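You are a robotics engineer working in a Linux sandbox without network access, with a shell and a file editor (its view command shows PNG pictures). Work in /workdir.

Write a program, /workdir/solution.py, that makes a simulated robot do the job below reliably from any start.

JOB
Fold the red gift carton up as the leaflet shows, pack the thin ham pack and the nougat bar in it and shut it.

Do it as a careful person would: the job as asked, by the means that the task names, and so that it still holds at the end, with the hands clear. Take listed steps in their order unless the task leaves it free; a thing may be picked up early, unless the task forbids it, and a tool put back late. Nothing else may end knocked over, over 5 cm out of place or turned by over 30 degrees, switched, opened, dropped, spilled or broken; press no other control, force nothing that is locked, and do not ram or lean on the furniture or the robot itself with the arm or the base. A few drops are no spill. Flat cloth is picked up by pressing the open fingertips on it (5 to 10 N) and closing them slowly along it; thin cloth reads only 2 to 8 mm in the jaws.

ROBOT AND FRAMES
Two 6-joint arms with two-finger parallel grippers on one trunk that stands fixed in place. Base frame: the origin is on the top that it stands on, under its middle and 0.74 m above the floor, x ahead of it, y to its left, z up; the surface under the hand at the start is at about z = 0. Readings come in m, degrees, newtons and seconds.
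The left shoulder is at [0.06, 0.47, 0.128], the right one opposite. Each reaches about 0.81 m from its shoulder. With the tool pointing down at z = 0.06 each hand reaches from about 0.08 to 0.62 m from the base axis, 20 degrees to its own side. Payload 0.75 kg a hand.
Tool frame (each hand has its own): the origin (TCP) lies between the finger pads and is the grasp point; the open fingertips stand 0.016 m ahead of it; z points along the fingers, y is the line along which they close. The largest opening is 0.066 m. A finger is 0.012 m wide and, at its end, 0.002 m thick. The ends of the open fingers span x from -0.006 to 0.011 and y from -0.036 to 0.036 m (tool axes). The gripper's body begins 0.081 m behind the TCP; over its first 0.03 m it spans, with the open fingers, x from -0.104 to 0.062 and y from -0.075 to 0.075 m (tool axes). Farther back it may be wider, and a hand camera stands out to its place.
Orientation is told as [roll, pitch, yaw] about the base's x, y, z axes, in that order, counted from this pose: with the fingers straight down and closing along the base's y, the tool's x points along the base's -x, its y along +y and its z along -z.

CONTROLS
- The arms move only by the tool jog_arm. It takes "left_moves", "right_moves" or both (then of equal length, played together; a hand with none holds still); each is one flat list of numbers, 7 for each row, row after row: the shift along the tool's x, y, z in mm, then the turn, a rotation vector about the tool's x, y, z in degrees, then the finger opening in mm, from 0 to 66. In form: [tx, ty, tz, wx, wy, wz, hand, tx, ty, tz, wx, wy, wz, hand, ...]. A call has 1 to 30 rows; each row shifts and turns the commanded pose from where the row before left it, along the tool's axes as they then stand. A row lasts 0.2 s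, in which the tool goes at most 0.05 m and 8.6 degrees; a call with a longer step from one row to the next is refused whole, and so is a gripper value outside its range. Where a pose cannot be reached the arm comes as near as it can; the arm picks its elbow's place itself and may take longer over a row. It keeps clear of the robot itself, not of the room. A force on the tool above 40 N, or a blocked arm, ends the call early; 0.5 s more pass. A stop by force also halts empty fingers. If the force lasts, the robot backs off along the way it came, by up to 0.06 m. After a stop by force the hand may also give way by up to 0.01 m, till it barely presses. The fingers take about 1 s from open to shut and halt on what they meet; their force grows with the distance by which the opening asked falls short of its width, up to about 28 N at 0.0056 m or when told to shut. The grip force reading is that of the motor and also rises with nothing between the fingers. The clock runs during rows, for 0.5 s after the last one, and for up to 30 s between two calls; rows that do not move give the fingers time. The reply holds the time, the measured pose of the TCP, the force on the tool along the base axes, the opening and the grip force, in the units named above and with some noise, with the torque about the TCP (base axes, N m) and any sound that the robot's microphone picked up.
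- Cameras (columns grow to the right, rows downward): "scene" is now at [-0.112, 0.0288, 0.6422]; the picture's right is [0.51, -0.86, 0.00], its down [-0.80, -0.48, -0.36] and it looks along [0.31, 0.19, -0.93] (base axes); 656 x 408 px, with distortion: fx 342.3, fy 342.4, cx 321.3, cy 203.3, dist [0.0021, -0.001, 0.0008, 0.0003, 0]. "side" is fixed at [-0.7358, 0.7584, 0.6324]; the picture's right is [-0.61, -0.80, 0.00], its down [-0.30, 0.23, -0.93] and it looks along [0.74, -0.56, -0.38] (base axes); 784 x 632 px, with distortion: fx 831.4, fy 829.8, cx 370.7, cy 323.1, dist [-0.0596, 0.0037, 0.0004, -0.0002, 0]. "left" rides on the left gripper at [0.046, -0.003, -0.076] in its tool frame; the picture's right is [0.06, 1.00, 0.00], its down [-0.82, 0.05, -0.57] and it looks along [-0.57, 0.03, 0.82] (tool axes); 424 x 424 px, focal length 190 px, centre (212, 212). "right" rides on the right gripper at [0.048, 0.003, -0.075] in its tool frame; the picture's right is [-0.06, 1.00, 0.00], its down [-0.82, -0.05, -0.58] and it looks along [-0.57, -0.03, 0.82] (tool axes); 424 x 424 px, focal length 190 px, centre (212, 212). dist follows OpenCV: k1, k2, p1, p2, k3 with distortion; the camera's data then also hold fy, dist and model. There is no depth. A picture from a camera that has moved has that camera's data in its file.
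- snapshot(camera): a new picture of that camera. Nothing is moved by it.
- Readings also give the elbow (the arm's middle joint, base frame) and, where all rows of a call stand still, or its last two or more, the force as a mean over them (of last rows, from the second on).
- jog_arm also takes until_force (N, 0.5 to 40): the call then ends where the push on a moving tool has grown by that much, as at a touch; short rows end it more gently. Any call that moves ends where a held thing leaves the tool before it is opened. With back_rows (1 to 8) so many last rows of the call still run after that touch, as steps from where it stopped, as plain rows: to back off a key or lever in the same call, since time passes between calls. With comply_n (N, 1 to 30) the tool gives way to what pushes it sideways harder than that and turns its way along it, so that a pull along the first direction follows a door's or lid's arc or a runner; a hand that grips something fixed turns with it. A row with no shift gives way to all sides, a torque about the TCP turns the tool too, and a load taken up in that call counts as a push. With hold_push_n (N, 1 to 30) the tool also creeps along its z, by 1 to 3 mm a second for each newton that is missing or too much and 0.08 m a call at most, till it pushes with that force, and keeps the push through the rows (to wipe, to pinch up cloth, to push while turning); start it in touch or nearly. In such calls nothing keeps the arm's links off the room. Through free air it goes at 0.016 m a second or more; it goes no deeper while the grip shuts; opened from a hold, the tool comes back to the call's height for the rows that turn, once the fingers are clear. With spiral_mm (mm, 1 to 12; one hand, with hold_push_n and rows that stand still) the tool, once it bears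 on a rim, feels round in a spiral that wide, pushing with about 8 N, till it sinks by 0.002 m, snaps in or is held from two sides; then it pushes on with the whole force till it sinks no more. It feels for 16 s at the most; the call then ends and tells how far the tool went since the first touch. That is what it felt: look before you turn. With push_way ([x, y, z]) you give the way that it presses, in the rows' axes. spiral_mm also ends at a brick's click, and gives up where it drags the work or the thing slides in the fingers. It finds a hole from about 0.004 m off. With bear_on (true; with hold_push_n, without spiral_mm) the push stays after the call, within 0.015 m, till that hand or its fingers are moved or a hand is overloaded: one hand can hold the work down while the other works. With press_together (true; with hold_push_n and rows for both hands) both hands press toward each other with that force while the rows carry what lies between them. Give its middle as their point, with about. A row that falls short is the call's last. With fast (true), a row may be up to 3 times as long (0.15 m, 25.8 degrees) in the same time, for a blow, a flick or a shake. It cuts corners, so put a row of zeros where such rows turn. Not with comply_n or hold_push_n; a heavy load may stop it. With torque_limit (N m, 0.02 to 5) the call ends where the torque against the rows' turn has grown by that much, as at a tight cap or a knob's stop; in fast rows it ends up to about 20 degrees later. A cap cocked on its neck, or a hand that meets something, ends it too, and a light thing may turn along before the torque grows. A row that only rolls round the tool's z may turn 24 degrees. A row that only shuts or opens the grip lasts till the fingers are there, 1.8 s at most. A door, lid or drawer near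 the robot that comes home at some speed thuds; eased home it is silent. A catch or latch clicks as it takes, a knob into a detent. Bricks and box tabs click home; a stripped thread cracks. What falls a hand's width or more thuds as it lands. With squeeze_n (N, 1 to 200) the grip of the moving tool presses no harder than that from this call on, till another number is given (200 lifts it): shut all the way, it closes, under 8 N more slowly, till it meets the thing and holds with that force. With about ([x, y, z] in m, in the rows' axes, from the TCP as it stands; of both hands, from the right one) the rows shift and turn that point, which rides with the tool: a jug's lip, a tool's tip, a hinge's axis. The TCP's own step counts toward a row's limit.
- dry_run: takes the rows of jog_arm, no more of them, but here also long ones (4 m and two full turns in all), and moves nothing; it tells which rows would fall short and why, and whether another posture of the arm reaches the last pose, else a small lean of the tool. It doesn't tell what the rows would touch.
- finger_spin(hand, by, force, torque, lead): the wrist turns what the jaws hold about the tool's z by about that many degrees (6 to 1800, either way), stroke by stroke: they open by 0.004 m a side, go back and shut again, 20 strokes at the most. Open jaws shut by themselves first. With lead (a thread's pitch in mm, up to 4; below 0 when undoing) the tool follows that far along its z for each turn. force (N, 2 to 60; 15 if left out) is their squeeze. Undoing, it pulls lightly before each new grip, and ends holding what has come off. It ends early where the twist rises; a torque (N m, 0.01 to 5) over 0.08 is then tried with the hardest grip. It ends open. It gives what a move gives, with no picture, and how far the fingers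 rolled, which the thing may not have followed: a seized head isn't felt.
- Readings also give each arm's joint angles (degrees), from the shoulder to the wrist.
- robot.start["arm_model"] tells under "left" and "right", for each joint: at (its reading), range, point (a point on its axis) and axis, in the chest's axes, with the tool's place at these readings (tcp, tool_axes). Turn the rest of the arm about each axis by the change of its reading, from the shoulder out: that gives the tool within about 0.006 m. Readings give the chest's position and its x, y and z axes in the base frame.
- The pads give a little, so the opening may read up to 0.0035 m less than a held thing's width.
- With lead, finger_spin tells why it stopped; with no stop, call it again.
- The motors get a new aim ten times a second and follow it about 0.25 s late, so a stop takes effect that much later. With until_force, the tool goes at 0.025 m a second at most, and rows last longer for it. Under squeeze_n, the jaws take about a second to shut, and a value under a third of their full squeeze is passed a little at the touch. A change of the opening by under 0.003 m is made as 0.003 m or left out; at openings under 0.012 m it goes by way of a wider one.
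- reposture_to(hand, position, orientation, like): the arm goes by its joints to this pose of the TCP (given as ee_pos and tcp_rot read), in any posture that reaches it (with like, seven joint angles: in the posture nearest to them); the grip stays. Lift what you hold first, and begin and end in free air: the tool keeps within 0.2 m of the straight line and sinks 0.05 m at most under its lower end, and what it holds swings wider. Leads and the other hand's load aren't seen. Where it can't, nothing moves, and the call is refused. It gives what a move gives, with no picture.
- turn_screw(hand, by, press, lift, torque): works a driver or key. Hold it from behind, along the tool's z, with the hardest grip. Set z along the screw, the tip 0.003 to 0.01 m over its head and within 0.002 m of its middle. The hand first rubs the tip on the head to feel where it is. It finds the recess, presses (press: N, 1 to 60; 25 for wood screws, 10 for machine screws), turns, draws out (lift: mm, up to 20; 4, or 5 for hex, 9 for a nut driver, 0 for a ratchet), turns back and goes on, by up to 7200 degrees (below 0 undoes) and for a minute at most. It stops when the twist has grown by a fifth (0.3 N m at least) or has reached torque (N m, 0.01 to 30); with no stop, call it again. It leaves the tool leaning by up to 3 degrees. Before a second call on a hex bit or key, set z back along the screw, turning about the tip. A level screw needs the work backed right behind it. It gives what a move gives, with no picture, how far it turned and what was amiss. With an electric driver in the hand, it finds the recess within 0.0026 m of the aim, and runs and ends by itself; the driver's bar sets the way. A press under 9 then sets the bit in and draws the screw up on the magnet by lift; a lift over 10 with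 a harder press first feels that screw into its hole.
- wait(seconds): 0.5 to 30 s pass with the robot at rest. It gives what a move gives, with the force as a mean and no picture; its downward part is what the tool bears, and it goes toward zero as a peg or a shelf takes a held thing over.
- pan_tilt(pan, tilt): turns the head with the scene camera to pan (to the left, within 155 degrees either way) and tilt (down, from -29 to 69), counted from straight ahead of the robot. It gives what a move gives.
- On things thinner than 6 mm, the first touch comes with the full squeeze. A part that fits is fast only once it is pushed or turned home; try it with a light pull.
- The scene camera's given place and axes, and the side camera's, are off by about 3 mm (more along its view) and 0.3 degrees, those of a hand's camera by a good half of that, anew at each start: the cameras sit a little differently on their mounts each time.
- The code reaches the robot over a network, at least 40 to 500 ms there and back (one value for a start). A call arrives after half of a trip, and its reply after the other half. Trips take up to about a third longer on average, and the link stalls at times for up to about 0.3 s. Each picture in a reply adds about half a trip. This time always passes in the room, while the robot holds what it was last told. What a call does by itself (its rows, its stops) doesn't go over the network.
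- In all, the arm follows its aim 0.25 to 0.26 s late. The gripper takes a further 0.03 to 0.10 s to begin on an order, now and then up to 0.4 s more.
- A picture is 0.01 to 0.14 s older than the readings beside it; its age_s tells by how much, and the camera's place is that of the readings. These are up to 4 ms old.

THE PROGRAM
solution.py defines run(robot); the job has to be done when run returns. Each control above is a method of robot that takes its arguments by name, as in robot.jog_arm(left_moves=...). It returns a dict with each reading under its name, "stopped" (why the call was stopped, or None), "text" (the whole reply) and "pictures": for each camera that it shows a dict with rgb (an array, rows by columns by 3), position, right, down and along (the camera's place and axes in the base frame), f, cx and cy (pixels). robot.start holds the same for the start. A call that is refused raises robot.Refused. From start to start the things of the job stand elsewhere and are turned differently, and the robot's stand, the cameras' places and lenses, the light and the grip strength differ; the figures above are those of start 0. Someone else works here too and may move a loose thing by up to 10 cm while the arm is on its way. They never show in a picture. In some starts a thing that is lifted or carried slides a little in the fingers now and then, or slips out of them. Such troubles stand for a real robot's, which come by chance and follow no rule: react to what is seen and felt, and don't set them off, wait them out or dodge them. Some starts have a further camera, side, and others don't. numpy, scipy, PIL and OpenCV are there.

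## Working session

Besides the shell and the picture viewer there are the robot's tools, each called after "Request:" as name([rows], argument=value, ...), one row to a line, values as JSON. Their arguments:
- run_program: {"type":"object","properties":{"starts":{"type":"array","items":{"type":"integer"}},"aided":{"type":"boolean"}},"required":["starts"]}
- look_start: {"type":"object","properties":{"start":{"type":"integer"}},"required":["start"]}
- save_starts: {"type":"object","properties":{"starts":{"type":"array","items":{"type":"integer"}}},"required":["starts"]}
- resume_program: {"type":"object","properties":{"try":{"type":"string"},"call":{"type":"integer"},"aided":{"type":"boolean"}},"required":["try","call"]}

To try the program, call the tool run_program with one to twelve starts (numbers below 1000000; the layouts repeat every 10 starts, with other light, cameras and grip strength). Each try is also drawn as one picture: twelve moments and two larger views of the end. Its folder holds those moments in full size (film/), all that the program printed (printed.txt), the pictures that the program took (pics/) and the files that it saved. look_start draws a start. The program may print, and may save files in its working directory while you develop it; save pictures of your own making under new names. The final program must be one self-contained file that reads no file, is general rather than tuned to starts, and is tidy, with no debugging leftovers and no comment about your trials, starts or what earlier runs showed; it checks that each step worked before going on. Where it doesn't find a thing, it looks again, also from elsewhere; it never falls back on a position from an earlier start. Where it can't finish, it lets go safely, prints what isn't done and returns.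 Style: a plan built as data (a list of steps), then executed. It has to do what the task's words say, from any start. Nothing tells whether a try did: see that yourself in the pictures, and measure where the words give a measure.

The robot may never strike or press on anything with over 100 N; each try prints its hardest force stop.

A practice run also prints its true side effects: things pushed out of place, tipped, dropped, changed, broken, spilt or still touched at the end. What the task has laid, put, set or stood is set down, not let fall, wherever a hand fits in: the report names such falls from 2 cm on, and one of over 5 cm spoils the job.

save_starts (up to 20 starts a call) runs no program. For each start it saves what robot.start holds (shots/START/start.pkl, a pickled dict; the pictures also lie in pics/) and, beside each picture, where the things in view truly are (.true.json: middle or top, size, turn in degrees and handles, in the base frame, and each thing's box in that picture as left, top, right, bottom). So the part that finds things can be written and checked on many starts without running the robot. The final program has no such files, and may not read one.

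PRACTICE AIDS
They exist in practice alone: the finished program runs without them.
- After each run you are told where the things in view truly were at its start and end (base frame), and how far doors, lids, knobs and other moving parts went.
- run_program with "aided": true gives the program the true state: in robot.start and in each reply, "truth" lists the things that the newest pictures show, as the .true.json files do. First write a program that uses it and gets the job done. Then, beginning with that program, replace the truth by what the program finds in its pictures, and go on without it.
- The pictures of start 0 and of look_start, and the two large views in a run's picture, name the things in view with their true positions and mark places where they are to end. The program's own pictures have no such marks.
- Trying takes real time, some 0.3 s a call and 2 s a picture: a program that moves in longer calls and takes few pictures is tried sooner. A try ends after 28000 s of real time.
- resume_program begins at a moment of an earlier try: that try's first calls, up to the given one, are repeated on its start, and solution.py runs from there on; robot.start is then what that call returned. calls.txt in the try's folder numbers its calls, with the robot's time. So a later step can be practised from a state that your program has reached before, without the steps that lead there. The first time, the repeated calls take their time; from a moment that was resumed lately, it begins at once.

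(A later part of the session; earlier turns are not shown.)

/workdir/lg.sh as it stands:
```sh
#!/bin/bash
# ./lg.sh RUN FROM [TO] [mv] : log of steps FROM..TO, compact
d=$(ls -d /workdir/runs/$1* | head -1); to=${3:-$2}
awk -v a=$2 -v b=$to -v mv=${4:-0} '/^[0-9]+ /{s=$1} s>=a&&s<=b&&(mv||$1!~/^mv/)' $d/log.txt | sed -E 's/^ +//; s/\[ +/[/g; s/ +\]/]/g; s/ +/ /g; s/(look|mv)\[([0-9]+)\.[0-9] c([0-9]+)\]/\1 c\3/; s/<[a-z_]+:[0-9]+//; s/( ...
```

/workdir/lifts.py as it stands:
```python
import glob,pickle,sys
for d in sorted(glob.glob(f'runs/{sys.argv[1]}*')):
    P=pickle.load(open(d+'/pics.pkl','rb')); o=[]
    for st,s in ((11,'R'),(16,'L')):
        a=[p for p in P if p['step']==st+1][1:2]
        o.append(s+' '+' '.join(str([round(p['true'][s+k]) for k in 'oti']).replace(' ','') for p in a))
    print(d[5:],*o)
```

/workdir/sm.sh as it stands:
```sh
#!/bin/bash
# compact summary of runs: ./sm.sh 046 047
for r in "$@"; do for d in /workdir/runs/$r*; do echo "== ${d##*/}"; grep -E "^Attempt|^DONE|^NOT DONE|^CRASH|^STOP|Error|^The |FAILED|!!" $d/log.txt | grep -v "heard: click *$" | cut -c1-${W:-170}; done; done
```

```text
start 126: the program ran to its end; ended at 1168 s after 484 calls; force stops 0; side effects: none; picture: runs/079_start126/film.png
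truly, at the start (base frame, m): red gift carton middle [0.283, 0.251, 0.002], turned -109.0 degrees; thin ham pack middle [0.203, 0.546, 0.009], turned -33.0 degrees; red gift carton inside top [0.287, 0.249, 0.003], turned -109.0 degrees; nougat bar middle [0.314, -0.084, 0.008], turned -78.0 degrees; nozzle holder middle [0.312, -0.522, 0.016], turned -80.0 degrees; sealing ring middle [0.31, -0.44, 0.005], turned -90.0 degrees; barrel lid middle [0.31, -0.355, 0.014], turned -90.0 degrees; red gift carton left outer wall middle [0.319, 0.357, 0.002], turned to -0.0 degrees (shut 90.0, open 0.0); red gift carton left wall top middle [0.329, 0.385, 0.002], turned to -0.0 degrees (shut 90.0, open 0.0); red gift carton left front ear middle [0.251, 0.368, 0.002], turned to -0.0 degrees (shut 90.0, open 0.0); red gift carton left inner wall middle [0.339, 0.413, 0.002], turned to -0.0 degrees (shut 90.0, open 0.0); star nozzle middle [0.215, -0.452, 0.029], turned -90.0 degrees; flat nozzle middle [0.215, -0.517, 0.029], turned -90.0 degrees; red gift carton left back ear middle [0.38, 0.324, 0.002], turned to 0.0 degrees (shut 90.0, open 0.0); nozzle block middle [0.215, -0.482, 0.027], turned -90.0 degrees; round nozzle middle [0.215, -0.387, 0.029], turned -90.0 degrees
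truly, at the end (base frame, m): red gift carton middle [0.305, -0.018, 0.002], turned -83.0 degrees; thin ham pack middle [0.308, -0.014, 0.012], turned -84.0 degrees; red gift carton inside top [0.309, -0.017, 0.003], turned -83.0 degrees; nougat bar middle [0.309, -0.018, 0.028], turned -84.0 degrees; barrel lid middle [0.31, -0.355, 0.014], turned -90.0 degrees; round nozzle middle [0.215, -0.387, 0.029], turned -90.0 degrees; sealing ring middle [0.31, -0.44, 0.005], turned -90.0 degrees; star nozzle middle [0.215, -0.452, 0.029], turned -90.0 degrees; nozzle block middle [0.215, -0.482, 0.027], turned -90.0 degrees; nozzle holder middle [0.312, -0.522, 0.016], turned -80.0 degrees; flat nozzle middle [0.215, -0.517, 0.029], turned -90.0 degrees; red gift carton right wall top middle [0.315, -0.1, 0.054], turned to 93.6 degrees (shut 90.0, open 0.0); red gift carton right outer wall middle [0.316, -0.103, 0.028], turned to 89.5 degrees (shut 90.0, open 0.0); red gift carton right inner wall middle [0.315, -0.096, 0.028], turned to 85.6 degrees (shut 90.0, open 0.0); red gift carton right lid wing middle [0.316, -0.091, 0.034], turned to 91.8 degrees (shut 90.0, open 0.0); red gift carton right back ear middle [0.339, -0.097, 0.026], turned to 89.3 degrees (shut 90.0, open 0.0)
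truly, parts that move: red gift carton left outer wall turns from 90 (shut) to 0 (open) degrees: -0 at the start, -0.2 to 90.6 on the way, 89.5 at the end; red gift carton left wall top turns from 90 (shut) to 0 (open) degrees: -0 at the start, -0.1 to 99.2 on the way, 93.5 at the end; red gift carton left front ear turns from 90 (shut) to 0 (open) degrees: -0 at the start, -24.3 to 157.4 on the way, 89.3 at the end; red gift carton left inner wall turns from 90 (shut) to 0 (open) degrees: -0 at the start, -0 to 109.4 on the way, 85.7 at the end; red gift carton left back ear turns from 90 (shut) to 0 (open) degrees: 0 at the start, -3.8 to 159.8 on the way, 89.3 at the end; red gift carton front wall turns from 90 (shut) to 0 (open) degrees: 0 at the start, 0 to 144.9 on the way, 89 at the end; red gift carton back wall turns from 90 (shut) to 0 (open) degrees: -0 at the start, -0 to 91.5 on the way, 91.4 at the end; red gift carton left lid wing turns from 90 (shut) to 0 (open) degrees: 0 at the start, -0.1 to 163.7 on the way, 91 at the end

start 127: the program ran to its end; ended at 1111 s after 462 calls; force stops 0; side effects: none; picture: runs/079_start127/film.png
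truly, at the start (base frame, m): red gift carton middle [0.333, 0.192, 0.002], turned -67.0 degrees; thin ham pack middle [0.123, 0.2, 0.009], turned -159.0 degrees; red gift carton inside top [0.336, 0.194, 0.003], turned -67.0 degrees; nougat bar middle [0.215, -0.08, 0.008], turned 19.0 degrees; barrel lid middle [0.31, -0.405, 0.014], turned -90.0 degrees; sealing ring middle [0.31, -0.49, 0.005], turned -90.0 degrees; nozzle holder middle [0.312, -0.572, 0.016], turned -80.0 degrees; round nozzle middle [0.215, -0.437, 0.029], turned -90.0 degrees; star nozzle middle [0.215, -0.502, 0.029], turned -90.0 degrees; nozzle block middle [0.215, -0.532, 0.027], turned -90.0 degrees; flat nozzle middle [0.215, -0.567, 0.029], turned -90.0 degrees; red gift carton left wall top middle [0.276, 0.323, 0.002], turned to -0.0 degrees (shut 90.0, open 0.0); red gift carton left outer wall middle [0.288, 0.295, 0.002], turned to -0.0 degrees (shut 90.0, open 0.0); red gift carton left inner wall middle [0.265, 0.35, 0.002], turned to -0.0 degrees (shut 90.0, open 0.0); red gift carton left front ear middle [0.23, 0.258, 0.002], turned to -0.0 degrees (shut 90.0, open 0.0); red gift carton left back ear middle [0.355, 0.312, 0.002], turned to 0.0 degrees (shut 90.0, open 0.0)
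truly, at the end (base frame, m): red gift carton middle [0.305, -0.015, 0.002], turned -87.0 degrees; thin ham pack middle [0.308, -0.009, 0.012], turned -87.0 degrees; red gift carton inside top [0.309, -0.015, 0.003], turned -87.0 degrees; nougat bar middle [0.309, -0.017, 0.028], turned 93.0 degrees; barrel lid middle [0.31, -0.405, 0.014], turned -90.0 degrees; round nozzle middle [0.215, -0.437, 0.029], turned -90.0 degrees; sealing ring middle [0.31, -0.49, 0.005], turned -90.0 degrees; star nozzle middle [0.215, -0.502, 0.029], turned -90.0 degrees; red gift carton right wall top middle [0.309, -0.098, 0.054], turned to 93.7 degrees (shut 90.0, open 0.0); nozzle block middle [0.215, -0.532, 0.027], turned -90.0 degrees; red gift carton right outer wall middle [0.309, -0.101, 0.028], turned to 89.5 degrees (shut 90.0, open 0.0); nozzle holder middle [0.312, -0.572, 0.016], turned -80.0 degrees; red gift carton right front ear middle [0.284, -0.099, 0.027], turned to 89.3 degrees (shut 90.0, open 0.0); red gift carton right back ear middle [0.334, -0.096, 0.026], turned to 89.3 degrees (shut 90.0, open 0.0); red gift carton right inner wall middle [0.309, -0.094, 0.028], turned to 85.5 degrees (shut 90.0, open 0.0); red gift carton right lid wing middle [0.31, -0.089, 0.034], turned to 92.3 degrees (shut 90.0, open 0.0)
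truly, parts that move: red gift carton left wall top turns from 90 (shut) to 0 (open) degrees: -0 at the start, -0 to 99.2 on the way, 93.5 at the end; red gift carton left outer wall turns from 90 (shut) to 0 (open) degrees: -0 at the start, -0.2 to 90.5 on the way, 89.5 at the end; red gift carton left inner wall turns from 90 (shut) to 0 (open) degrees: -0 at the start, -0 to 108.9 on the way, 85.7 at the end; red gift carton left front ear turns from 90 (shut) to 0 (open) degrees: -0 at the start, -21.7 to 155.1 on the way, 89.3 at the end; red gift carton left back ear turns from 90 (shut) to 0 (open) degrees: 0 at the start, -4.3 to 157.5 on the way, 89.3 at the end; red gift carton left lid wing turns from 90 (shut) to 0 (open) degrees: 0 at the start, 0 to 163 on the way, 90.9 at the end; red gift carton back wall turns from 90 (shut) to 0 (open) degrees: -0 at the start, -0 to 91.5 on the way, 91.4 at the end; red gift carton front wall turns from 90 (shut) to 0 (open) degrees: 0 at the start, 0 to 143.9 on the way, 89 at the end

start 128: the program ran to its end; ended at 1189 s after 467 calls; force stops 0; side effects: none; picture: runs/079_start128/film.png
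truly, at the start (base frame, m): red gift carton middle [0.207, 0.173, 0.002], turned -80.0 degrees; thin ham pack middle [0.275, 0.418, 0.009], turned -148.0 degrees; red gift carton inside top [0.211, 0.174, 0.003], turned -80.0 degrees; nougat bar middle [0.198, -0.099, 0.008], turned 151.0 degrees; barrel lid middle [0.31, -0.505, 0.014], turned -90.0 degrees; sealing ring middle [0.31, -0.59, 0.005], turned -90.0 degrees; nozzle holder middle [0.312, -0.672, 0.016], turned -80.0 degrees; red gift carton left back ear middle [0.257, 0.285, 0.002], turned to 0.0 degrees (shut 90.0, open 0.0); red gift carton left lid wing middle [0.327, 0.29, 0.002], turned to 0.0 degrees (shut 90.0, open 0.0); red gift carton left inner wall middle [0.177, 0.342, 0.002], turned to -0.0 degrees (shut 90.0, open 0.0); red gift carton left wall top middle [0.182, 0.313, 0.002], turned to -0.0 degrees (shut 90.0, open 0.0); red gift carton left outer wall middle [0.187, 0.284, 0.002], turned to -0.0 degrees (shut 90.0, open 0.0); nozzle block middle [0.215, -0.632, 0.027], turned -90.0 degrees; red gift carton lid middle [0.344, 0.198, 0.002], turned to -0.0 degrees (shut 90.0, open 0.0); red gift carton back wall middle [0.276, 0.186, 0.002], turned to -0.0 degrees (shut 90.0, open 0.0); red gift carton left front ear middle [0.122, 0.26, 0.002], turned to -0.0 degrees (shut 90.0, open 0.0)
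truly, at the end (base frame, m): red gift carton middle [0.305, -0.009, 0.002], turned -90.0 degrees; thin ham pack middle [0.308, -0.011, 0.012], turned 89.0 degrees; red gift carton inside top [0.309, -0.008, 0.003], turned -90.0 degrees; nougat bar middle [0.308, -0.008, 0.028], turned 90.0 degrees; barrel lid middle [0.31, -0.505, 0.014], turned -90.0 degrees; round nozzle middle [0.215, -0.537, 0.029], turned -90.0 degrees; red gift carton right wall top middle [0.306, -0.091, 0.054], turned to 93.3 degrees (shut 90.0, open 0.0); red gift carton right outer wall middle [0.306, -0.095, 0.028], turned to 89.5 degrees (shut 90.0, open 0.0); red gift carton left wall top middle [0.304, 0.074, 0.054], turned to 93.4 degrees (shut 90.0, open 0.0); red gift carton right back ear middle [0.33, -0.091, 0.026], turned to 89.3 degrees (shut 90.0, open 0.0); red gift carton right front ear middle [0.28, -0.091, 0.027], turned to 89.3 degrees (shut 90.0, open 0.0); red gift carton right inner wall middle [0.306, -0.087, 0.028], turned to 85.9 degrees (shut 90.0, open 0.0); red gift carton right lid wing middle [0.307, -0.081, 0.034], turned to 94.7 degrees (shut 90.0, open 0.0); sealing ring middle [0.31, -0.59, 0.005], turned -90.0 degrees; red gift carton left outer wall middle [0.304, 0.078, 0.028], turned to 89.5 degrees (shut 90.0, open 0.0); red gift carton left front ear middle [0.279, 0.074, 0.027], turned to 89.3 degrees (shut 90.0, open 0.0)
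truly, parts that move: red gift carton left back ear turns from 90 (shut) to 0 (open) degrees: 0 at the start, -4.1 to 156.4 on the way, 89.3 at the end; red gift carton left lid wing turns from 90 (shut) to 0 (open) degrees: 0 at the start, -0.1 to 161.8 on the way, 90.3 at the end; red gift carton left inner wall turns from 90 (shut) to 0 (open) degrees: -0 at the start, -0 to 107.9 on the way, 85.8 at the end; red gift carton left wall top turns from 90 (shut) to 0 (open) degrees: -0 at the start, -0.3 to 99.1 on the way, 93.4 at the end; red gift carton left outer wall turns from 90 (shut) to 0 (open) degrees: -0 at the start, -0.1 to 90.5 on the way, 89.5 at the end; red gift carton lid turns from 90 (shut) to 0 (open) degrees: -0 at the start, -70.1 to 91.5 on the way, 91.5 at the end; red gift carton back wall turns from 90 (shut) to 0 (open) degrees: -0 at the start, -0 to 91.5 on the way, 91.4 at the end; red gift carton left front ear turns from 90 (shut) to 0 (open) degrees: -0 at the start, -20.8 to 155.6 on the way, 89.3 at the end

start 129: the program ran to its end; ended at 1376 s after 531 calls; force stops 0; side effects: none; picture: runs/079_start129/film.png
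truly, at the start (base frame, m): red gift carton middle [0.306, 0.18, 0.002], turned 121.0 degrees; thin ham pack middle [0.32, 0.498, 0.009], turned 95.0 degrees; red gift carton inside top [0.302, 0.178, 0.003], turned 121.0 degrees; nougat bar middle [0.31, -0.115, 0.008], turned -114.0 degrees; red gift carton left back ear middle [0.299, 0.059, 0.002], turned to 0.0 degrees (shut 90.0, open 0.0); red gift carton left lid wing middle [0.235, 0.029, 0.002], turned to 0.0 degrees (shut 90.0, open 0.0); red gift carton left wall top middle [0.379, 0.058, 0.002], turned to -0.0 degrees (shut 90.0, open 0.0); red gift carton left outer wall middle [0.364, 0.084, 0.002], turned to -0.0 degrees (shut 90.0, open 0.0); red gift carton left inner wall middle [0.394, 0.033, 0.002], turned to -0.0 degrees (shut 90.0, open 0.0); red gift carton lid middle [0.187, 0.109, 0.002], turned to -0.0 degrees (shut 90.0, open 0.0); red gift carton back wall middle [0.246, 0.144, 0.002], turned to -0.0 degrees (shut 90.0, open 0.0); red gift carton right front ear middle [0.313, 0.302, 0.002], turned to -0.0 degrees (shut 90.0, open 0.0); red gift carton tuck flap middle [0.132, 0.076, 0.002], turned to -0.0 degrees (shut 90.0, open 0.0); red gift carton left front ear middle [0.416, 0.129, 0.002], turned to -0.0 degrees (shut 90.0, open 0.0); red gift carton right outer wall middle [0.248, 0.277, 0.002], turned to -0.0 degrees (shut 90.0, open 0.0); red gift carton right wall top middle [0.233, 0.303, 0.002], turned to -0.0 degrees (shut 90.0, open 0.0)
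truly, at the end (base frame, m): red gift carton middle [0.315, -0.014, 0.002], turned -87.0 degrees; thin ham pack middle [0.319, -0.007, 0.012], turned -87.0 degrees; red gift carton inside top [0.319, -0.013, 0.003], turned -87.0 degrees; nougat bar middle [0.319, -0.014, 0.028], turned -88.0 degrees; barrel lid middle [0.31, -0.405, 0.014], turned -90.0 degrees; round nozzle middle [0.215, -0.438, 0.029], turned -90.0 degrees; sealing ring middle [0.31, -0.49, 0.005], turned -90.0 degrees; star nozzle middle [0.215, -0.503, 0.029], turned -90.0 degrees; red gift carton right wall top middle [0.319, -0.096, 0.054], turned to 93.7 degrees (shut 90.0, open 0.0); nozzle block middle [0.215, -0.533, 0.027], turned -90.0 degrees; red gift carton right outer wall middle [0.32, -0.1, 0.028], turned to 89.5 degrees (shut 90.0, open 0.0); red gift carton right front ear middle [0.294, -0.097, 0.027], turned to 89.3 degrees (shut 90.0, open 0.0); red gift carton right inner wall middle [0.319, -0.092, 0.028], turned to 85.5 degrees (shut 90.0, open 0.0); red gift carton right back ear middle [0.344, -0.095, 0.026], turned to 89.3 degrees (shut 90.0, open 0.0); nozzle holder middle [0.312, -0.572, 0.016], turned -80.0 degrees; flat nozzle middle [0.215, -0.568, 0.029], turned -90.0 degrees
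truly, parts that move: red gift carton left back ear turns from 90 (shut) to 0 (open) degrees: 0 at the start, -4.3 to 156.9 on the way, 89.3 at the end; red gift carton left lid wing turns from 90 (shut) to 0 (open) degrees: 0 at the start, 0 to 161.8 on the way, 92.8 at the end; red gift carton left wall top turns from 90 (shut) to 0 (open) degrees: -0 at the start, -0.1 to 99.2 on the way, 93.3 at the end; red gift carton left outer wall turns from 90 (shut) to 0 (open) degrees: -0 at the start, -0.2 to 90.5 on the way, 89.5 at the end; red gift carton left inner wall turns from 90 (shut) to 0 (open) degrees: -0 at the start, -0 to 109 on the way, 85.9 at the end; red gift carton lid turns from 90 (shut) to 0 (open) degrees: -0 at the start, -69.9 to 91.5 on the way, 91.5 at the end; red gift carton back wall turns from 90 (shut) to 0 (open) degrees: -0 at the start, -0.1 to 91.5 on the way, 91.4 at the end; red gift carton right front ear turns from 90 (shut) to 0 (open) degrees: -0 at the start, -19.6 to 158 on the way, 89.3 at the end

start 133: the program ran to its end; ended at 1175 s after 475 calls; force stops 0; side effects: none; picture: runs/079_start133/film.png
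truly, at the start (base frame, m): red gift carton middle [0.29, 0.275, 0.002], turned -149.0 degrees; thin ham pack middle [0.204, 0.503, 0.009], turned -162.0 degrees; red gift carton inside top [0.292, 0.271, 0.003], turned -149.0 degrees; nougat bar middle [0.098, -0.103, 0.008], turned 176.0 degrees; barrel lid middle [0.31, -0.405, 0.014], turned -90.0 degrees; sealing ring middle [0.31, -0.49, 0.005], turned -90.0 degrees; nozzle holder middle [0.312, -0.572, 0.016], turned -80.0 degrees; round nozzle middle [0.215, -0.437, 0.029], turned -90.0 degrees; star nozzle middle [0.215, -0.502, 0.029], turned -90.0 degrees; nozzle block middle [0.215, -0.532, 0.027], turned -90.0 degrees; flat nozzle middle [0.215, -0.567, 0.029], turned -90.0 degrees; red gift carton front wall middle [0.253, 0.334, 0.002], turned to 0.0 degrees (shut 90.0, open 0.0); red gift carton left front ear middle [0.34, 0.386, 0.002], turned to -0.0 degrees (shut 90.0, open 0.0); red gift carton left outer wall middle [0.386, 0.333, 0.002], turned to -0.0 degrees (shut 90.0, open 0.0); red gift carton right front ear middle [0.168, 0.281, 0.002], turned to -0.0 degrees (shut 90.0, open 0.0); red gift carton left wall top middle [0.411, 0.349, 0.002], turned to -0.0 degrees (shut 90.0, open 0.0)
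truly, at the end (base frame, m): red gift carton middle [0.317, -0.015, 0.002], turned -85.0 degrees; thin ham pack middle [0.318, -0.019, 0.012], turned 95.0 degrees; red gift carton inside top [0.321, -0.015, 0.003], turned -85.0 degrees; nougat bar middle [0.32, -0.013, 0.028], turned -85.0 degrees; barrel lid middle [0.31, -0.405, 0.014], turned -90.0 degrees; round nozzle middle [0.215, -0.437, 0.029], turned -90.0 degrees; sealing ring middle [0.31, -0.49, 0.005], turned -90.0 degrees; star nozzle middle [0.215, -0.502, 0.029], turned -90.0 degrees; red gift carton right wall top middle [0.324, -0.097, 0.054], turned to 93.6 degrees (shut 90.0, open 0.0); nozzle block middle [0.215, -0.532, 0.027], turned -90.0 degrees; nozzle holder middle [0.312, -0.572, 0.016], turned -80.0 degrees; red gift carton right outer wall middle [0.325, -0.101, 0.028], turned to 89.5 degrees (shut 90.0, open 0.0); flat nozzle middle [0.215, -0.567, 0.029], turned -90.0 degrees; red gift carton right inner wall middle [0.324, -0.094, 0.028], turned to 85.6 degrees (shut 90.0, open 0.0); red gift carton right back ear middle [0.349, -0.095, 0.026], turned to 89.3 degrees (shut 90.0, open 0.0); red gift carton right lid wing middle [0.325, -0.089, 0.034], turned to 91.5 degrees (shut 90.0, open 0.0)
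truly, parts that move: red gift carton front wall turns from 90 (shut) to 0 (open) degrees: 0 at the start, 0 to 144.1 on the way, 89 at the end; red gift carton left front ear turns from 90 (shut) to 0 (open) degrees: -0 at the start, -22.1 to 160.3 on the way, 89.3 at the end; red gift carton left outer wall turns from 90 (shut) to 0 (open) degrees: -0 at the start, -0.2 to 90.5 on the way, 89.5 at the end; red gift carton right front ear turns from 90 (shut) to 0 (open) degrees: -0 at the start, -22.1 to 154.5 on the way, 89.3 at the end; red gift carton left wall top turns from 90 (shut) to 0 (open) degrees: -0 at the start, -0.1 to 99 on the way, 93.3 at the end; red gift carton back wall turns from 90 (shut) to 0 (open) degrees: -0 at the start, -0 to 91.5 on the way, 91.4 at the end; red gift carton left back ear turns from 90 (shut) to 0 (open) degrees: 0 at the start, -4.2 to 157.9 on the way, 89.3 at the end; red gift carton left inner wall turns from 90 (shut) to 0 (open) degrees: -0 at the start, -0 to 110 on the way, 85.9 at the end

start 136: the program ran to its end; ended at 1123 s after 478 calls; force stops 0; side effects: none; picture: runs/079_start136/film.png
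truly, at the start (base frame, m): red gift carton middle [0.283, 0.251, 0.002], turned -109.0 degrees; thin ham pack middle [0.203, 0.546, 0.009], turned -33.0 degrees; red gift carton inside top [0.287, 0.249, 0.003], turned -109.0 degrees; nougat bar middle [0.314, -0.084, 0.008], turned -78.0 degrees; nozzle holder middle [0.312, -0.522, 0.016], turned -80.0 degrees; sealing ring middle [0.31, -0.44, 0.005], turned -90.0 degrees; barrel lid middle [0.31, -0.355, 0.014], turned -90.0 degrees; star nozzle middle [0.215, -0.452, 0.029], turned -90.0 degrees; flat nozzle middle [0.215, -0.517, 0.029], turned -90.0 degrees; nozzle block middle [0.215, -0.482, 0.027], turned -90.0 degrees; round nozzle middle [0.215, -0.387, 0.029], turned -90.0 degrees; red gift carton left inner wall middle [0.339, 0.413, 0.002], turned to -0.0 degrees (shut 90.0, open 0.0); red gift carton left wall top middle [0.329, 0.385, 0.002], turned to -0.0 degrees (shut 90.0, open 0.0); red gift carton left outer wall middle [0.319, 0.357, 0.002], turned to -0.0 degrees (shut 90.0, open 0.0); red gift carton left front ear middle [0.251, 0.368, 0.002], turned to -0.0 degrees (shut 90.0, open 0.0); red gift carton left back ear middle [0.38, 0.324, 0.002], turned to 0.0 degrees (shut 90.0, open 0.0)
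truly, at the end (base frame, m): red gift carton middle [0.301, -0.008, 0.002], turned -85.0 degrees; thin ham pack middle [0.304, -0.002, 0.012], turned -86.0 degrees; red gift carton inside top [0.305, -0.008, 0.003], turned -85.0 degrees; nougat bar middle [0.305, -0.009, 0.028], turned -85.0 degrees; barrel lid middle [0.31, -0.355, 0.014], turned -90.0 degrees; round nozzle middle [0.215, -0.387, 0.029], turned -90.0 degrees; sealing ring middle [0.31, -0.44, 0.005], turned -90.0 degrees; star nozzle middle [0.215, -0.452, 0.029], turned -90.0 degrees; nozzle block middle [0.215, -0.482, 0.027], turned -90.0 degrees; nozzle holder middle [0.312, -0.522, 0.016], turned -80.0 degrees; flat nozzle middle [0.215, -0.517, 0.029], turned -90.0 degrees; red gift carton right wall top middle [0.308, -0.09, 0.054], turned to 94.0 degrees (shut 90.0, open 0.0); red gift carton right outer wall middle [0.308, -0.094, 0.028], turned to 89.5 degrees (shut 90.0, open 0.0); red gift carton left wall top middle [0.294, 0.074, 0.054], turned to 93.8 degrees (shut 90.0, open 0.0); red gift carton right front ear middle [0.282, -0.092, 0.027], turned to 89.3 degrees (shut 90.0, open 0.0); red gift carton right back ear middle [0.332, -0.088, 0.026], turned to 89.3 degrees (shut 90.0, open 0.0)
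truly, parts that move: red gift carton left inner wall turns from 90 (shut) to 0 (open) degrees: -0 at the start, -0 to 108.7 on the way, 85.4 at the end; red gift carton left wall top turns from 90 (shut) to 0 (open) degrees: -0 at the start, -0 to 98.2 on the way, 93.8 at the end; red gift carton left outer wall turns from 90 (shut) to 0 (open) degrees: -0 at the start, -0.2 to 90.6 on the way, 89.5 at the end; red gift carton left front ear turns from 90 (shut) to 0 (open) degrees: -0 at the start, -21.1 to 155.9 on the way, 89.3 at the end; red gift carton left back ear turns from 90 (shut) to 0 (open) degrees: 0 at the start, -4.4 to 157.7 on the way, 89.3 at the end; red gift carton front wall turns from 90 (shut) to 0 (open) degrees: 0 at the start, 0 to 143.7 on the way, 89 at the end; red gift carton back wall turns from 90 (shut) to 0 (open) degrees: -0 at the start, -0 to 91.5 on the way, 91.4 at the end; red gift carton left lid wing turns from 90 (shut) to 0 (open) degrees: 0 at the start, 0 to 161 on the way, 90.1 at the end
```

```bash
cd /workdir && W=150 ./sm.sh 079
```

```text
== 079_start120
Attempt 1 to lift the right end flap failed: the right wall top stands at -1 degrees.
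DONE 1197.9 {'F': 90, 'B': 92, 'Lo': 89, 'Ro': 90, 'Lfe': 89, 'Rfe': 90, 'lid': 92, 'tuck': 88, 'Lbe': 90, 'Rbe': 90, 'Rt': 95, 'Ri': 84, 'Lt': 94, 'L
== 079_start121
      !! 135.2 jog_arm set_down:1003<put_aside:1019 stopped in row 7 (right hand): the held thing left the tool; the commanded pose is now the measure
Attempt 1 to put the nougat bar aside failed: a move ended early (stopped in row 7 (right hand): the held thing left the tool).
      !! 1105.2 jog_arm pack:1491 stopped in row 13 (left hand): the held thing left the tool; the commanded pose is now the measured one | stopped
Attempt 1 to pack the ham failed: a move ended early (stopped in row 13 (left hand): the held thing left the tool).
      !! 1168.2 jog_arm pick:964<pick_upright:1029 stopped in row 2 (left hand): the force on the tool passed its limit at 51 N (the readings are from
Attempt 2 to pack the ham failed: a move ended early (stopped in row 2 (left hand): the force on the tool passed its limit at 51 N (the readings are f
      !! 1230.6 jog_arm pick:964<pick_upright:1029 stopped in row 2 (left hand): the force on the tool passed its limit at 55 N (the readings are from
Attempt 3 to pack the ham failed: a move ended early (stopped in row 2 (left hand): the force on the tool passed its limit at 55 N (the readings are f
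      !! 1295.2 jog_arm pick:964<pick_upright:1029 stopped in row 2 (left hand): the force on the tool passed its limit at 48 N (the readings are from
Attempt 4 to pack the ham failed: a move ended early (stopped in row 2 (left hand): the force on the tool passed its limit at 48 N (the readings are f
      !! 1362.3 jog_arm pick:964<pick_upright:1029 stopped in row 2 (left hand): the force on the tool passed its limit at 50 N (the readings are from
Attempt 5 to pack the ham failed: a move ended early (stopped in row 2 (left hand): the force on the tool passed its limit at 50 N (the readings are f
NOT DONE from pack the ham
== 079_start122
      !! 1053.5 jog_arm shut_lid:1530 stopped in row 23 (right hand): the held thing left the tool; the commanded pose is now the measured one | stopp
DONE 1105.9 {'F': 90, 'B': 91, 'Lo': 90, 'Ro': 90, 'Lfe': 90, 'Rfe': 90, 'lid': 92, 'tuck': 88, 'Lbe': 91, 'Rbe': 90, 'Rt': 95, 'Ri': 84, 'Lt': 94, 'L
== 079_start123
DONE 1358.8 {'F': 88, 'B': 91, 'Lo': 90, 'Ro': 90, 'Lfe': 90, 'Rfe': 90, 'lid': 92, 'tuck': 88, 'Lbe': 90, 'Rbe': 90, 'Rt': 94, 'Ri': 87, 'Lt': 95, 'L
== 079_start124
Attempt 1 to pack the ham failed: the ham pack isn't where it was.
DONE 1360.2 {'F': 89, 'B': 91, 'Lo': 90, 'Ro': 90, 'Lfe': 90, 'Rfe': 89, 'lid': 92, 'tuck': 88, 'Lbe': 89, 'Rbe': 89, 'Rt': 95, 'Ri': 86, 'Lt': 94, 'L
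== 079_start125
      !! 164.0 jog_arm set_down:1003<put_aside:1019 stopped in row 6 (left hand): the held thing left the tool; the commanded pose is now the measured
Attempt 1 to put the ham pack aside failed: a move ended early (stopped in row 6 (left hand): the held thing left the tool).
Attempt 1 to pack the ham failed: the ham pack isn't where it was.
DONE 1227.1 {'F': 89, 'B': 91, 'Lo': 90, 'Ro': 90, 'Lfe': 90, 'Rfe': 90, 'lid': 92, 'Lt': 94, 'tuck': 88, 'Lbe': 89, 'Rbe': 89, 'Rt': 93, 'Ri': 85, 'L
== 079_start126
Attempt 1 to lift the right end flap failed: the right wall top stands at 1 degrees.
DONE 1167.4 {'F': 89, 'B': 91, 'Lo': 89, 'Ro': 90, 'Lfe': 90, 'Rfe': 89, 'lid': 92, 'tuck': 88, 'Lbe': 91, 'Rbe': 90, 'Rt': 95, 'Ri': 84, 'Lt': 94, 'L
== 079_start127
DONE 1111.0 {'F': 89, 'B': 91, 'Lo': 90, 'Ro': 90, 'Lfe': 89, 'Rfe': 89, 'lid': 92, 'tuck': 88, 'Lbe': 90, 'Rbe': 90, 'Rt': 95, 'Ri': 85, 'Lt': 94, 'L
== 079_start128
DONE 1188.6 {'F': 88, 'B': 92, 'Lo': 89, 'Ro': 90, 'Lfe': 90, 'Rfe': 91, 'lid': 92, 'tuck': 88, 'Lbe': 89, 'Rbe': 89, 'Rt': 95, 'Ri': 84, 'Lt': 94, 'L
== 079_start129
      !! 242.9 jog_arm turn_blank:1098<slide_blank:1114 right hand out of reach, approached as far as the arm can: row 13 (row 13: the arm would meet 
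Attempt 1 to slide the blank between the arms failed: a move ended early (out of reach).
Attempt 1 to lift the right end flap failed: the right wall top stands at 0 degrees.
DONE 1375.7 {'F': 90, 'B': 91, 'Lo': 90, 'Ro': 89, 'Lfe': 90, 'Rfe': 89, 'lid': 92, 'tuck': 88, 'Lbe': 90, 'Rbe': 89, 'Rt': 94, 'Ri': 85, 'Lt': 94, 'L
== 079_start133
DONE 1174.4 {'F': 90, 'B': 91, 'Lo': 90, 'Ro': 90, 'Lfe': 89, 'Rfe': 89, 'lid': 92, 'tuck': 88, 'Lbe': 90, 'Rbe': 89, 'Rt': 95, 'Ri': 85, 'Lt': 94, 'L
== 079_start136
Attempt 1 to put the nougat bar aside failed: the nougat bar has been moved.
DONE 1123.0 {'F': 90, 'B': 91, 'Lo': 89, 'Ro': 90, 'Lfe': 90, 'Rfe': 89, 'lid': 92, 'tuck': 88, 'Lbe': 90, 'Rbe': 90, 'Rt': 95, 'Ri': 85, 'Lt': 94, 'L
```

```bash
cd /workdir && rm -rf keep/src_079; cp -r src keep/src_079; W=190 ./lg.sh 079_start121 21 21 1 | sed 's/|H.*F[0-9]*//' | grep -v "release\|rest\|withdraw\|park" | head -34; python lifts.py 079 | cut -c1-170 | head -40
```

```text
21 pack the ham [1052.2 c386 cpu33]
look c392 pack:1481 err[1.5 6.2 -0.3] n200/0.87 ~B:88 ~lid:-38 
find[c393] locate:916 ham pack r520 0.81 at[276 468 -90] err[7.1 2.9 -1]
c395 pick:958 l to[276 468 100] e[0.4 1.2 0.4] F[3 -1 2] w66.1 
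find[c396] look_down_at:945 ham pack r60 0.79 at[276 472 -90] err[3.1 2.9 -1]
find[c396] look_down_at:946 ham pack r8 0.81 at[278 471 -90] err[4.1 4.9 -1]
c397 grasp_for:934 l to[278 471 100] e[1.6 1.2 0.6] F[-1 -1 -0] w66.1 
c399 pick:961 l to[278 471 28] e[-0.1 1.2 -0.3] F[-0 0 2] w66.1 
find[c400] look_down_at:945 ham pack r60 0.76 at[278 471 -90] err[4.1 4.9 -1]
find[c400] look_down_at:946 ham pack r8 0.77 at[278 470 -90] err[5.1 4.9 -1]
c401 pick:964 l to[278 471 8] e[-0.2 1.2 -0] F[-0 0 1] w66.1 
c402 pick:965 l to[278 471 8] e[-2.5 1.1 -2.2] F[1 0 1] w37.6 
c403 pick:967 l to[278 471 40] e[-0.2 1.1 -0.6] F[-0 1 -2] w37.6 
look c404 pack:1490 err[1.2 6.2 -0.3] n197/0.87 ~B:88 ~lid:-38 
!! 1105.2 jog_arm pack:1491 stopped in row 13 (left hand): the held thing left the tool
Attempt 1 to pack the ham failed: a move ended early (stopped in row 13 (left hand): the held thing left the tool).
look c421 pack:1481 err[1.2 6.3 -0.5] n186/0.82 ~B:88 ~lid:-39 
c423 pack:1484 l to[-0 -3 85] e[1.4 2.1 -1.5] F[6 -2 -1] w45.2 
find[c424] offset_of:1455 ham pack r(60, 24) 0.07 at[274.9 -51.1 79.5] err[-115.8 -34.5 -21.5]
c425 leave:1467 l to[150 -90 110] e[0.2 0.2 -0.7] F[-4 1 0] w45.2 
find[c428] locate:916 ham pack r520 0.80 at[223.4 59.4 100] err[2.5 -5 -1]
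c431 pick:958 l to[223 59 100] e[-0.9 -1.7 -0.2] F[-1 4 -1] w63.5 
find[c432] look_down_at:945 ham pack r60 0.76 at[227.3 60.1 100] err[2.5 -9 -1]
find[c432] look_down_at:946 ham pack r8 0.77 at[224.4 59.5 102] err[2.4 -6 1]
c433 grasp_for:934 l to[224 60 100] e[0.5 -1.2 0.1] F[-2 4 -2] w63.5 
c435 pick:961 l to[224 60 28] e[2.7 -6.3 27.8] F[-6 7 38] w65.4 Lo=91 Lt=94 Li=86 moved[5.4 4.5 1]
find[c436] look_down_at:945 ham pack r60 0.80 at[224.4 59.5 100] err[2.4 -6 -1]
find[c436] look_down_at:946 ham pack r8 0.80 at[224.4 59.5 102] err[2.4 -6 1]
!! 1168.2 jog_arm pick:964 stopped in row 2 (left hand): the force on the tool passed its limit at 51 N (the readings are from after the stop)
Attempt 2 to pack the ham failed: a move ended early (stopped in row 2 (left hand): the force on the tool passed its limit at 51 N (the readings are from after the stop)).
look c452 pack:1481 err[1.8 6.1 -0.2] n182/0.82 ~B:88 ~lid:-39 
c454 pack:1484 l to[0 -3 85] e[1.6 2.8 -0.3] F[7 -3 -1] w44.8 
find[c455] offset_of:1455 ham pack r(60, 24) 0.07 at[281.9 -63.7 80.8] err[-129.5 -38.9 -20.2]
c456 leave:1467 l to[150 -90 110] e[-0.9 -0 -0.2] F[-4 3 1] w44.8 
079_start120 R [1,16,-1] L [0,15,1]
079_start121 R [0,19,-1] L [0,17,1]
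079_start122 R [1,20,0] L [0,20,1]
079_start123 R [1,20,1] L [0,20,1]
079_start124 R [0,20,3] L [0,19,5]
079_start125 R [0,20,3] L [0,19,1]
079_start126 R [0,15,1] L [0,16,3]
079_start127 R [0,20,0] L [0,18,4]
079_start128 R [1,20,3] L [0,19,1]
079_start129 R [0,20,4] L [0,16,2]
079_start133 R [0,18,5] L [0,16,1]
079_start136 R [0,14,0] L [0,19,1]
```

View /workdir/runs/079_start121/film.png

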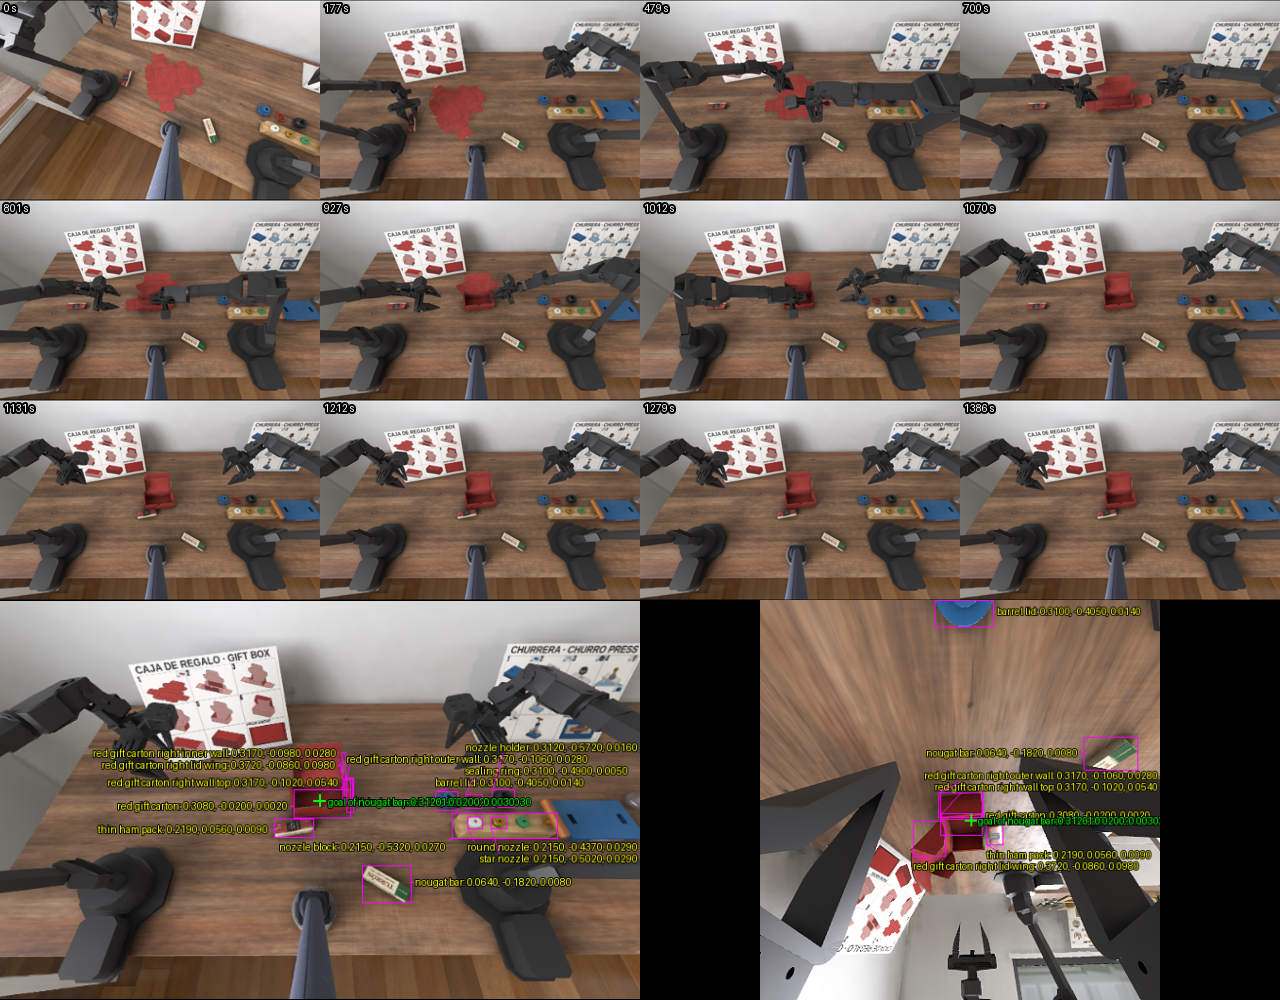

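```bash
cd /workdir && cat src/b_vision.py | sed -n '1,75p;235,330p'
```

```text
# ---------------------------------------------------------------- pictures

TABLE_COLOUR, SHADED_CARD = (100, 76, 56), (60, 22, 22)
TABLE_RATIO, CARD_RATIO = 1.32, 2.4         # of red to green
CARD_REDNESS, GREY_REDNESS = 0.27, 0.065
BURNT = 247


def contrast(first, second):
    return (first - second) / (first + second + 10)


def tones(rgb):
    """Brightness, redness and yellowness, weighted so that each tells about as much."""
    red, green, blue = np.moveaxis(rgb, -1, 0)
    return np.dstack([0.3 * green, 200 * contrast(red, green), 180 * contrast(green, blue)])


class Picture:
    """A picture, balanced on the table's colour, with the place of its camera."""

    def __init__(self, data, gains=(1, 1, 1)):
        self.position = 1000 * np.array(data["position"])
        self.axes = Rotation.from_matrix(np.column_stack([data[k] for k in ("right", "down", "along")])).as_matrix()
        self.focal = np.array([data["f"], data.get("fy", data["f"])])
        self.centre = np.array([data["cx"], data["cy"]])
        self.distortion = data.get("dist", np.zeros(5))
        self.raw = cv2.GaussianBlur(data["rgb"].astype(np.float32), (0, 0), 0.7)
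        rgb = self.raw * np.float32(gains)
        red, green, blue = np.moveaxis(rgb, -1, 0)
        burnt, redness = self.raw[..., 0] > BURNT, contrast(red, green)
        wood = (redness > 0.07) & (redness < 0.22) & (green > 50) & ~burnt
        if wood.mean() > 0.02:
            red *= TABLE_RATIO / np.median(red[wood] / green[wood])
        # Where red is burnt out, card still differs from the table in being less yellow.
        cardlike = np.clip((blue / (green + 1) - 0.77) / 0.05, 0, 1) * (self.raw[..., 1] < 215)
        red[burnt] = np.maximum(red, green * (TABLE_RATIO + cardlike * (CARD_RATIO - TABLE_RATIO)))[burnt]
        redness = contrast(red, green)
        self.excess = red - TABLE_RATIO * green
        self.tones = tones(rgb)
        self.card = (redness > CARD_REDNESS).astype(np.float32)
        self.wood = ((redness > GREY_REDNESS) | burnt) * (1 - self.card)
        self.clear = np.maximum(self.wood, (green > 140) * (1 - self.card))

    def moved(self, shift, twist, pivot):
        """The same picture with its camera turned about a point and shifted."""
        picture, rotation = copy(self), turn(*twist)
        picture.position = pivot + rotation @ (self.position - pivot) + shift
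        picture.axes = rotation @ self.axes
        return picture

    def project(self, points):
        seen = (points - self.position) @ self.axes
        x, y = np.moveaxis(np.clip(seen[..., :2] / np.maximum(seen[..., 2:], 5), -8, 8), -1, 0)
        k1, k2, p1, p2, k3 = self.distortion
        r = np.minimum(x * x + y * y, 3)
        gain = 1 + r * (k1 + r * (k2 + r * k3))
        return self.centre + self.focal * np.stack([x * gain + 2 * p1 * x * y + p2 * (r + 2 * x * x),
                                                    y * gain + 2 * p2 * x * y + p1 * (r + 2 * y * y)], -1)

    def from_above(self, layer, middle, yaw, half, step):
        """A layer of the picture as it lies on a level plane round `middle`."""
        grid = np.meshgrid(np.arange(-half[0], half[0] + 0.01, step), np.arange(-half[1], half[1] + 0.01, step), [0.0])
        pixels = self.project(np.stack(grid, -1)[:, :, 0] @ turn(z=yaw).T + middle)
        return sample(layer, pixels)


def sample(layer, pixels):
    return cv2.remap(layer, pixels.astype(np.float32), None, cv2.INTER_LINEAR)


def colour_gains(data):
    """The gains for red, green and blue that give the table its usual colour in a camera's pictures."""
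    fall = profile(picture.excess, -1) - profile(picture.excess, 1)
    likely = fall * (profile(picture.card, -2) > 0.5) * (profile(picture.clear, 3) + profile(picture.clear, 4) > 1)
    likely[:, 1:-1] *= fall[:, 1:-1] >= np.maximum(fall[:, :-2], fall[:, 2:])
    peak = np.argmax((likely * np.exp(-(steps / reach / 1.5) ** 2))[:, 1:-1], 1) + 1
    rows = np.arange(len(peak))
    before, top, after = (fall[rows, peak + i] for i in (-1, 0, 1))
    good = likely[rows, peak] > 6
    offset = steps[peak] + 0.25 * (before - after) / np.minimum(before - 2 * top + after, -1e-6)
    known = picture.card + picture.clear
    in_view = np.minimum(profile(known, -2), profile(known, 4))[:, len(steps) // 2] > 0.9
    return chosen[good], normal[good], (at + normal * offset[:, None])[good], np.sum(in_view | good)


def fit(shape, pictures, spreads, reaches=(7, 4, 2.5, 2)):
    """Fit the figures named in `spreads` to the carton's outline.

    Gives the new shape, the number of rim points that lie on an edge, and their share
    of those in view.
    """
    def changed(steps):
        return {**shape, **{key: shape[key] + step * spreads[key] for key, step in zip(spreads, steps)}}

    def misses(steps):
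        trial, found = changed(steps), []
        for picture, (chosen, normal, edge, _) in zip(pictures, edges):
            picture = corrected(picture, trial)
            points = np.concatenate(faces(trial, picture, RIMS))[chosen, 0]
            found.append(np.sum((picture.project(points) - edge) * normal, 1))
        return np.concatenate(found)

    steps = np.zeros(len(spreads))
    for reach in reaches:
        edges = [find_edges(changed(steps), picture, reach) for picture in pictures]
        for _ in range(3):
            miss = misses(steps)
            slopes = np.array([(misses(steps + 0.01 * unit) - miss) / 0.01 for unit in np.eye(len(steps))])
            weighted = slopes / (1 + (4 * miss / reach) ** 2)
            steps -= np.linalg.solve(weighted @ slopes.T + np.eye(len(steps)), weighted @ miss + steps)
    on_edge = np.sum(np.abs(misses(steps)) < 1)
    return changed(steps), on_edge, on_edge / max(1, sum(edge[3] for edge in edges))


def fit_carton(shape, pictures, loose):
    """How well the carton fits near `shape`, and its shape; each hinge in `loose` may be at any of its angles."""
    for hinge, angles in loose.items():
        angle = max(angles, key=lambda angle: sum(agreement({**shape, hinge: angle}, p) for p in pictures)
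                    - 2 * abs(angle - shape[hinge]))
        shape = {**shape, hinge: angle}
    shape, points, share = fit(shape, pictures, {**SPREADS, **dict.fromkeys(loose, 8)})
    return share * (points > 45), shape


def find_carton(shape, picture, reach, turning, step=5.0):
    """The shape shifted by up to `reach` and turned by up to `turning` to where it fits best."""
    middle, best = np.array([shape["x"], shape["y"], CARD]), (-np.inf, None)
    for yaw in shape["yaw"] + np.arange(-turning, turning + 1, 5):
        mask = silhouette({**shape, "yaw": yaw}, picture).astype(np.float32)
        template = picture.from_above(mask, middle, 0, (280, 280), step)
        score, spot = search(picture, picture.card - picture.clear, template, step, middle, reach, [0], overlap)
        if score > best[0]:
            best = score, {**shape, "x": spot[0], "y": spot[1], "yaw": wrap(yaw)}
    return best[1]


# ---------------------------------------------------------------- the goods

@dataclass(frozen=True)
class Goods:
    """A thing to pack: its size, and its top as coloured patches (x from, x to, y from, y to)."""
    name: str
    size: tuple
    patches: tuple

    def template(self, step, ground):
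        half = step * np.round((np.array(self.size[:2]) / 2 + 8) / step)
        x, y = np.meshgrid(np.arange(-half[0], half[0] + 0.01, step / 4), np.arange(-half[1], half[1] + 0.01, step / 4))
        image = np.full((*x.shape, 3), ground, np.float32)
        for (x0, x1, y0, y1), colour in self.patches:
            image[(x > x0) & (x < x1) & (y > y0) & (y < y1)] = colour
        return tones(cv2.GaussianBlur(image, (0, 0), 3)[::4, ::4])

    def find(self, picture, middle, reach, yaws, step, ground=TABLE_COLOUR):
        """Score and place of the best likeness round `middle`, a point at the height of its top."""
        return search(picture, picture.tones, self.template(step, ground), step, np.array(middle, float), reach, yaws,
                      likeness)


HAM = Goods("ham pack", (110, 38, 17), (((-55, 55, -18, 18), (135, 55, 55)), ((-53, 53, 12, 18), (195, 175, 150)),
                                        ((-24, 12, -14, 12), (55, 50, 45))))
NOUGAT = Goods("nougat bar", (115, 34, 16), (((-57, 57, -17, 17), (205, 195, 170)),
                                             ((-57, -27, -17, 17), (55, 100, 55)), ((-18, 51, -9, 11), (175, 145, 125))))
```

```bash
cd /workdir && grep -H -E "left the tool|slid|slip" runs/0[5-7]*/log.txt | grep -v "^.*Attempt" | grep -E "set_down|put_aside|pack|pick|lay_down" | sed -E 's/runs\///; s/\/log.txt: +!!//; s/; the comm.*//' | cut -c1-140; ls -d runs/0[5-7]* | wc -l
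```

```text
051_start3 1217.6 jog_arm pack:1360 stopped in row 8 (left hand): the held thing left the tool
054_start31 198.2 jog_arm put_aside:947 stopped in row 14 (left hand): the held thing left the tool
054_start36 1009.5 jog_arm pack:1383 stopped in row 1 (left hand): the held thing left the tool
075_start100 149.0 jog_arm pick:967<put_aside:1006 stopped in row 2 (right hand): the held thing left the tool
079_start121 135.2 jog_arm set_down:1003<put_aside:1019 stopped in row 7 (right hand): the held thing left the tool
079_start121 1105.2 jog_arm pack:1491 stopped in row 13 (left hand): the held thing left the tool
079_start125 164.0 jog_arm set_down:1003<put_aside:1019 stopped in row 6 (left hand): the held thing left the tool
96
```

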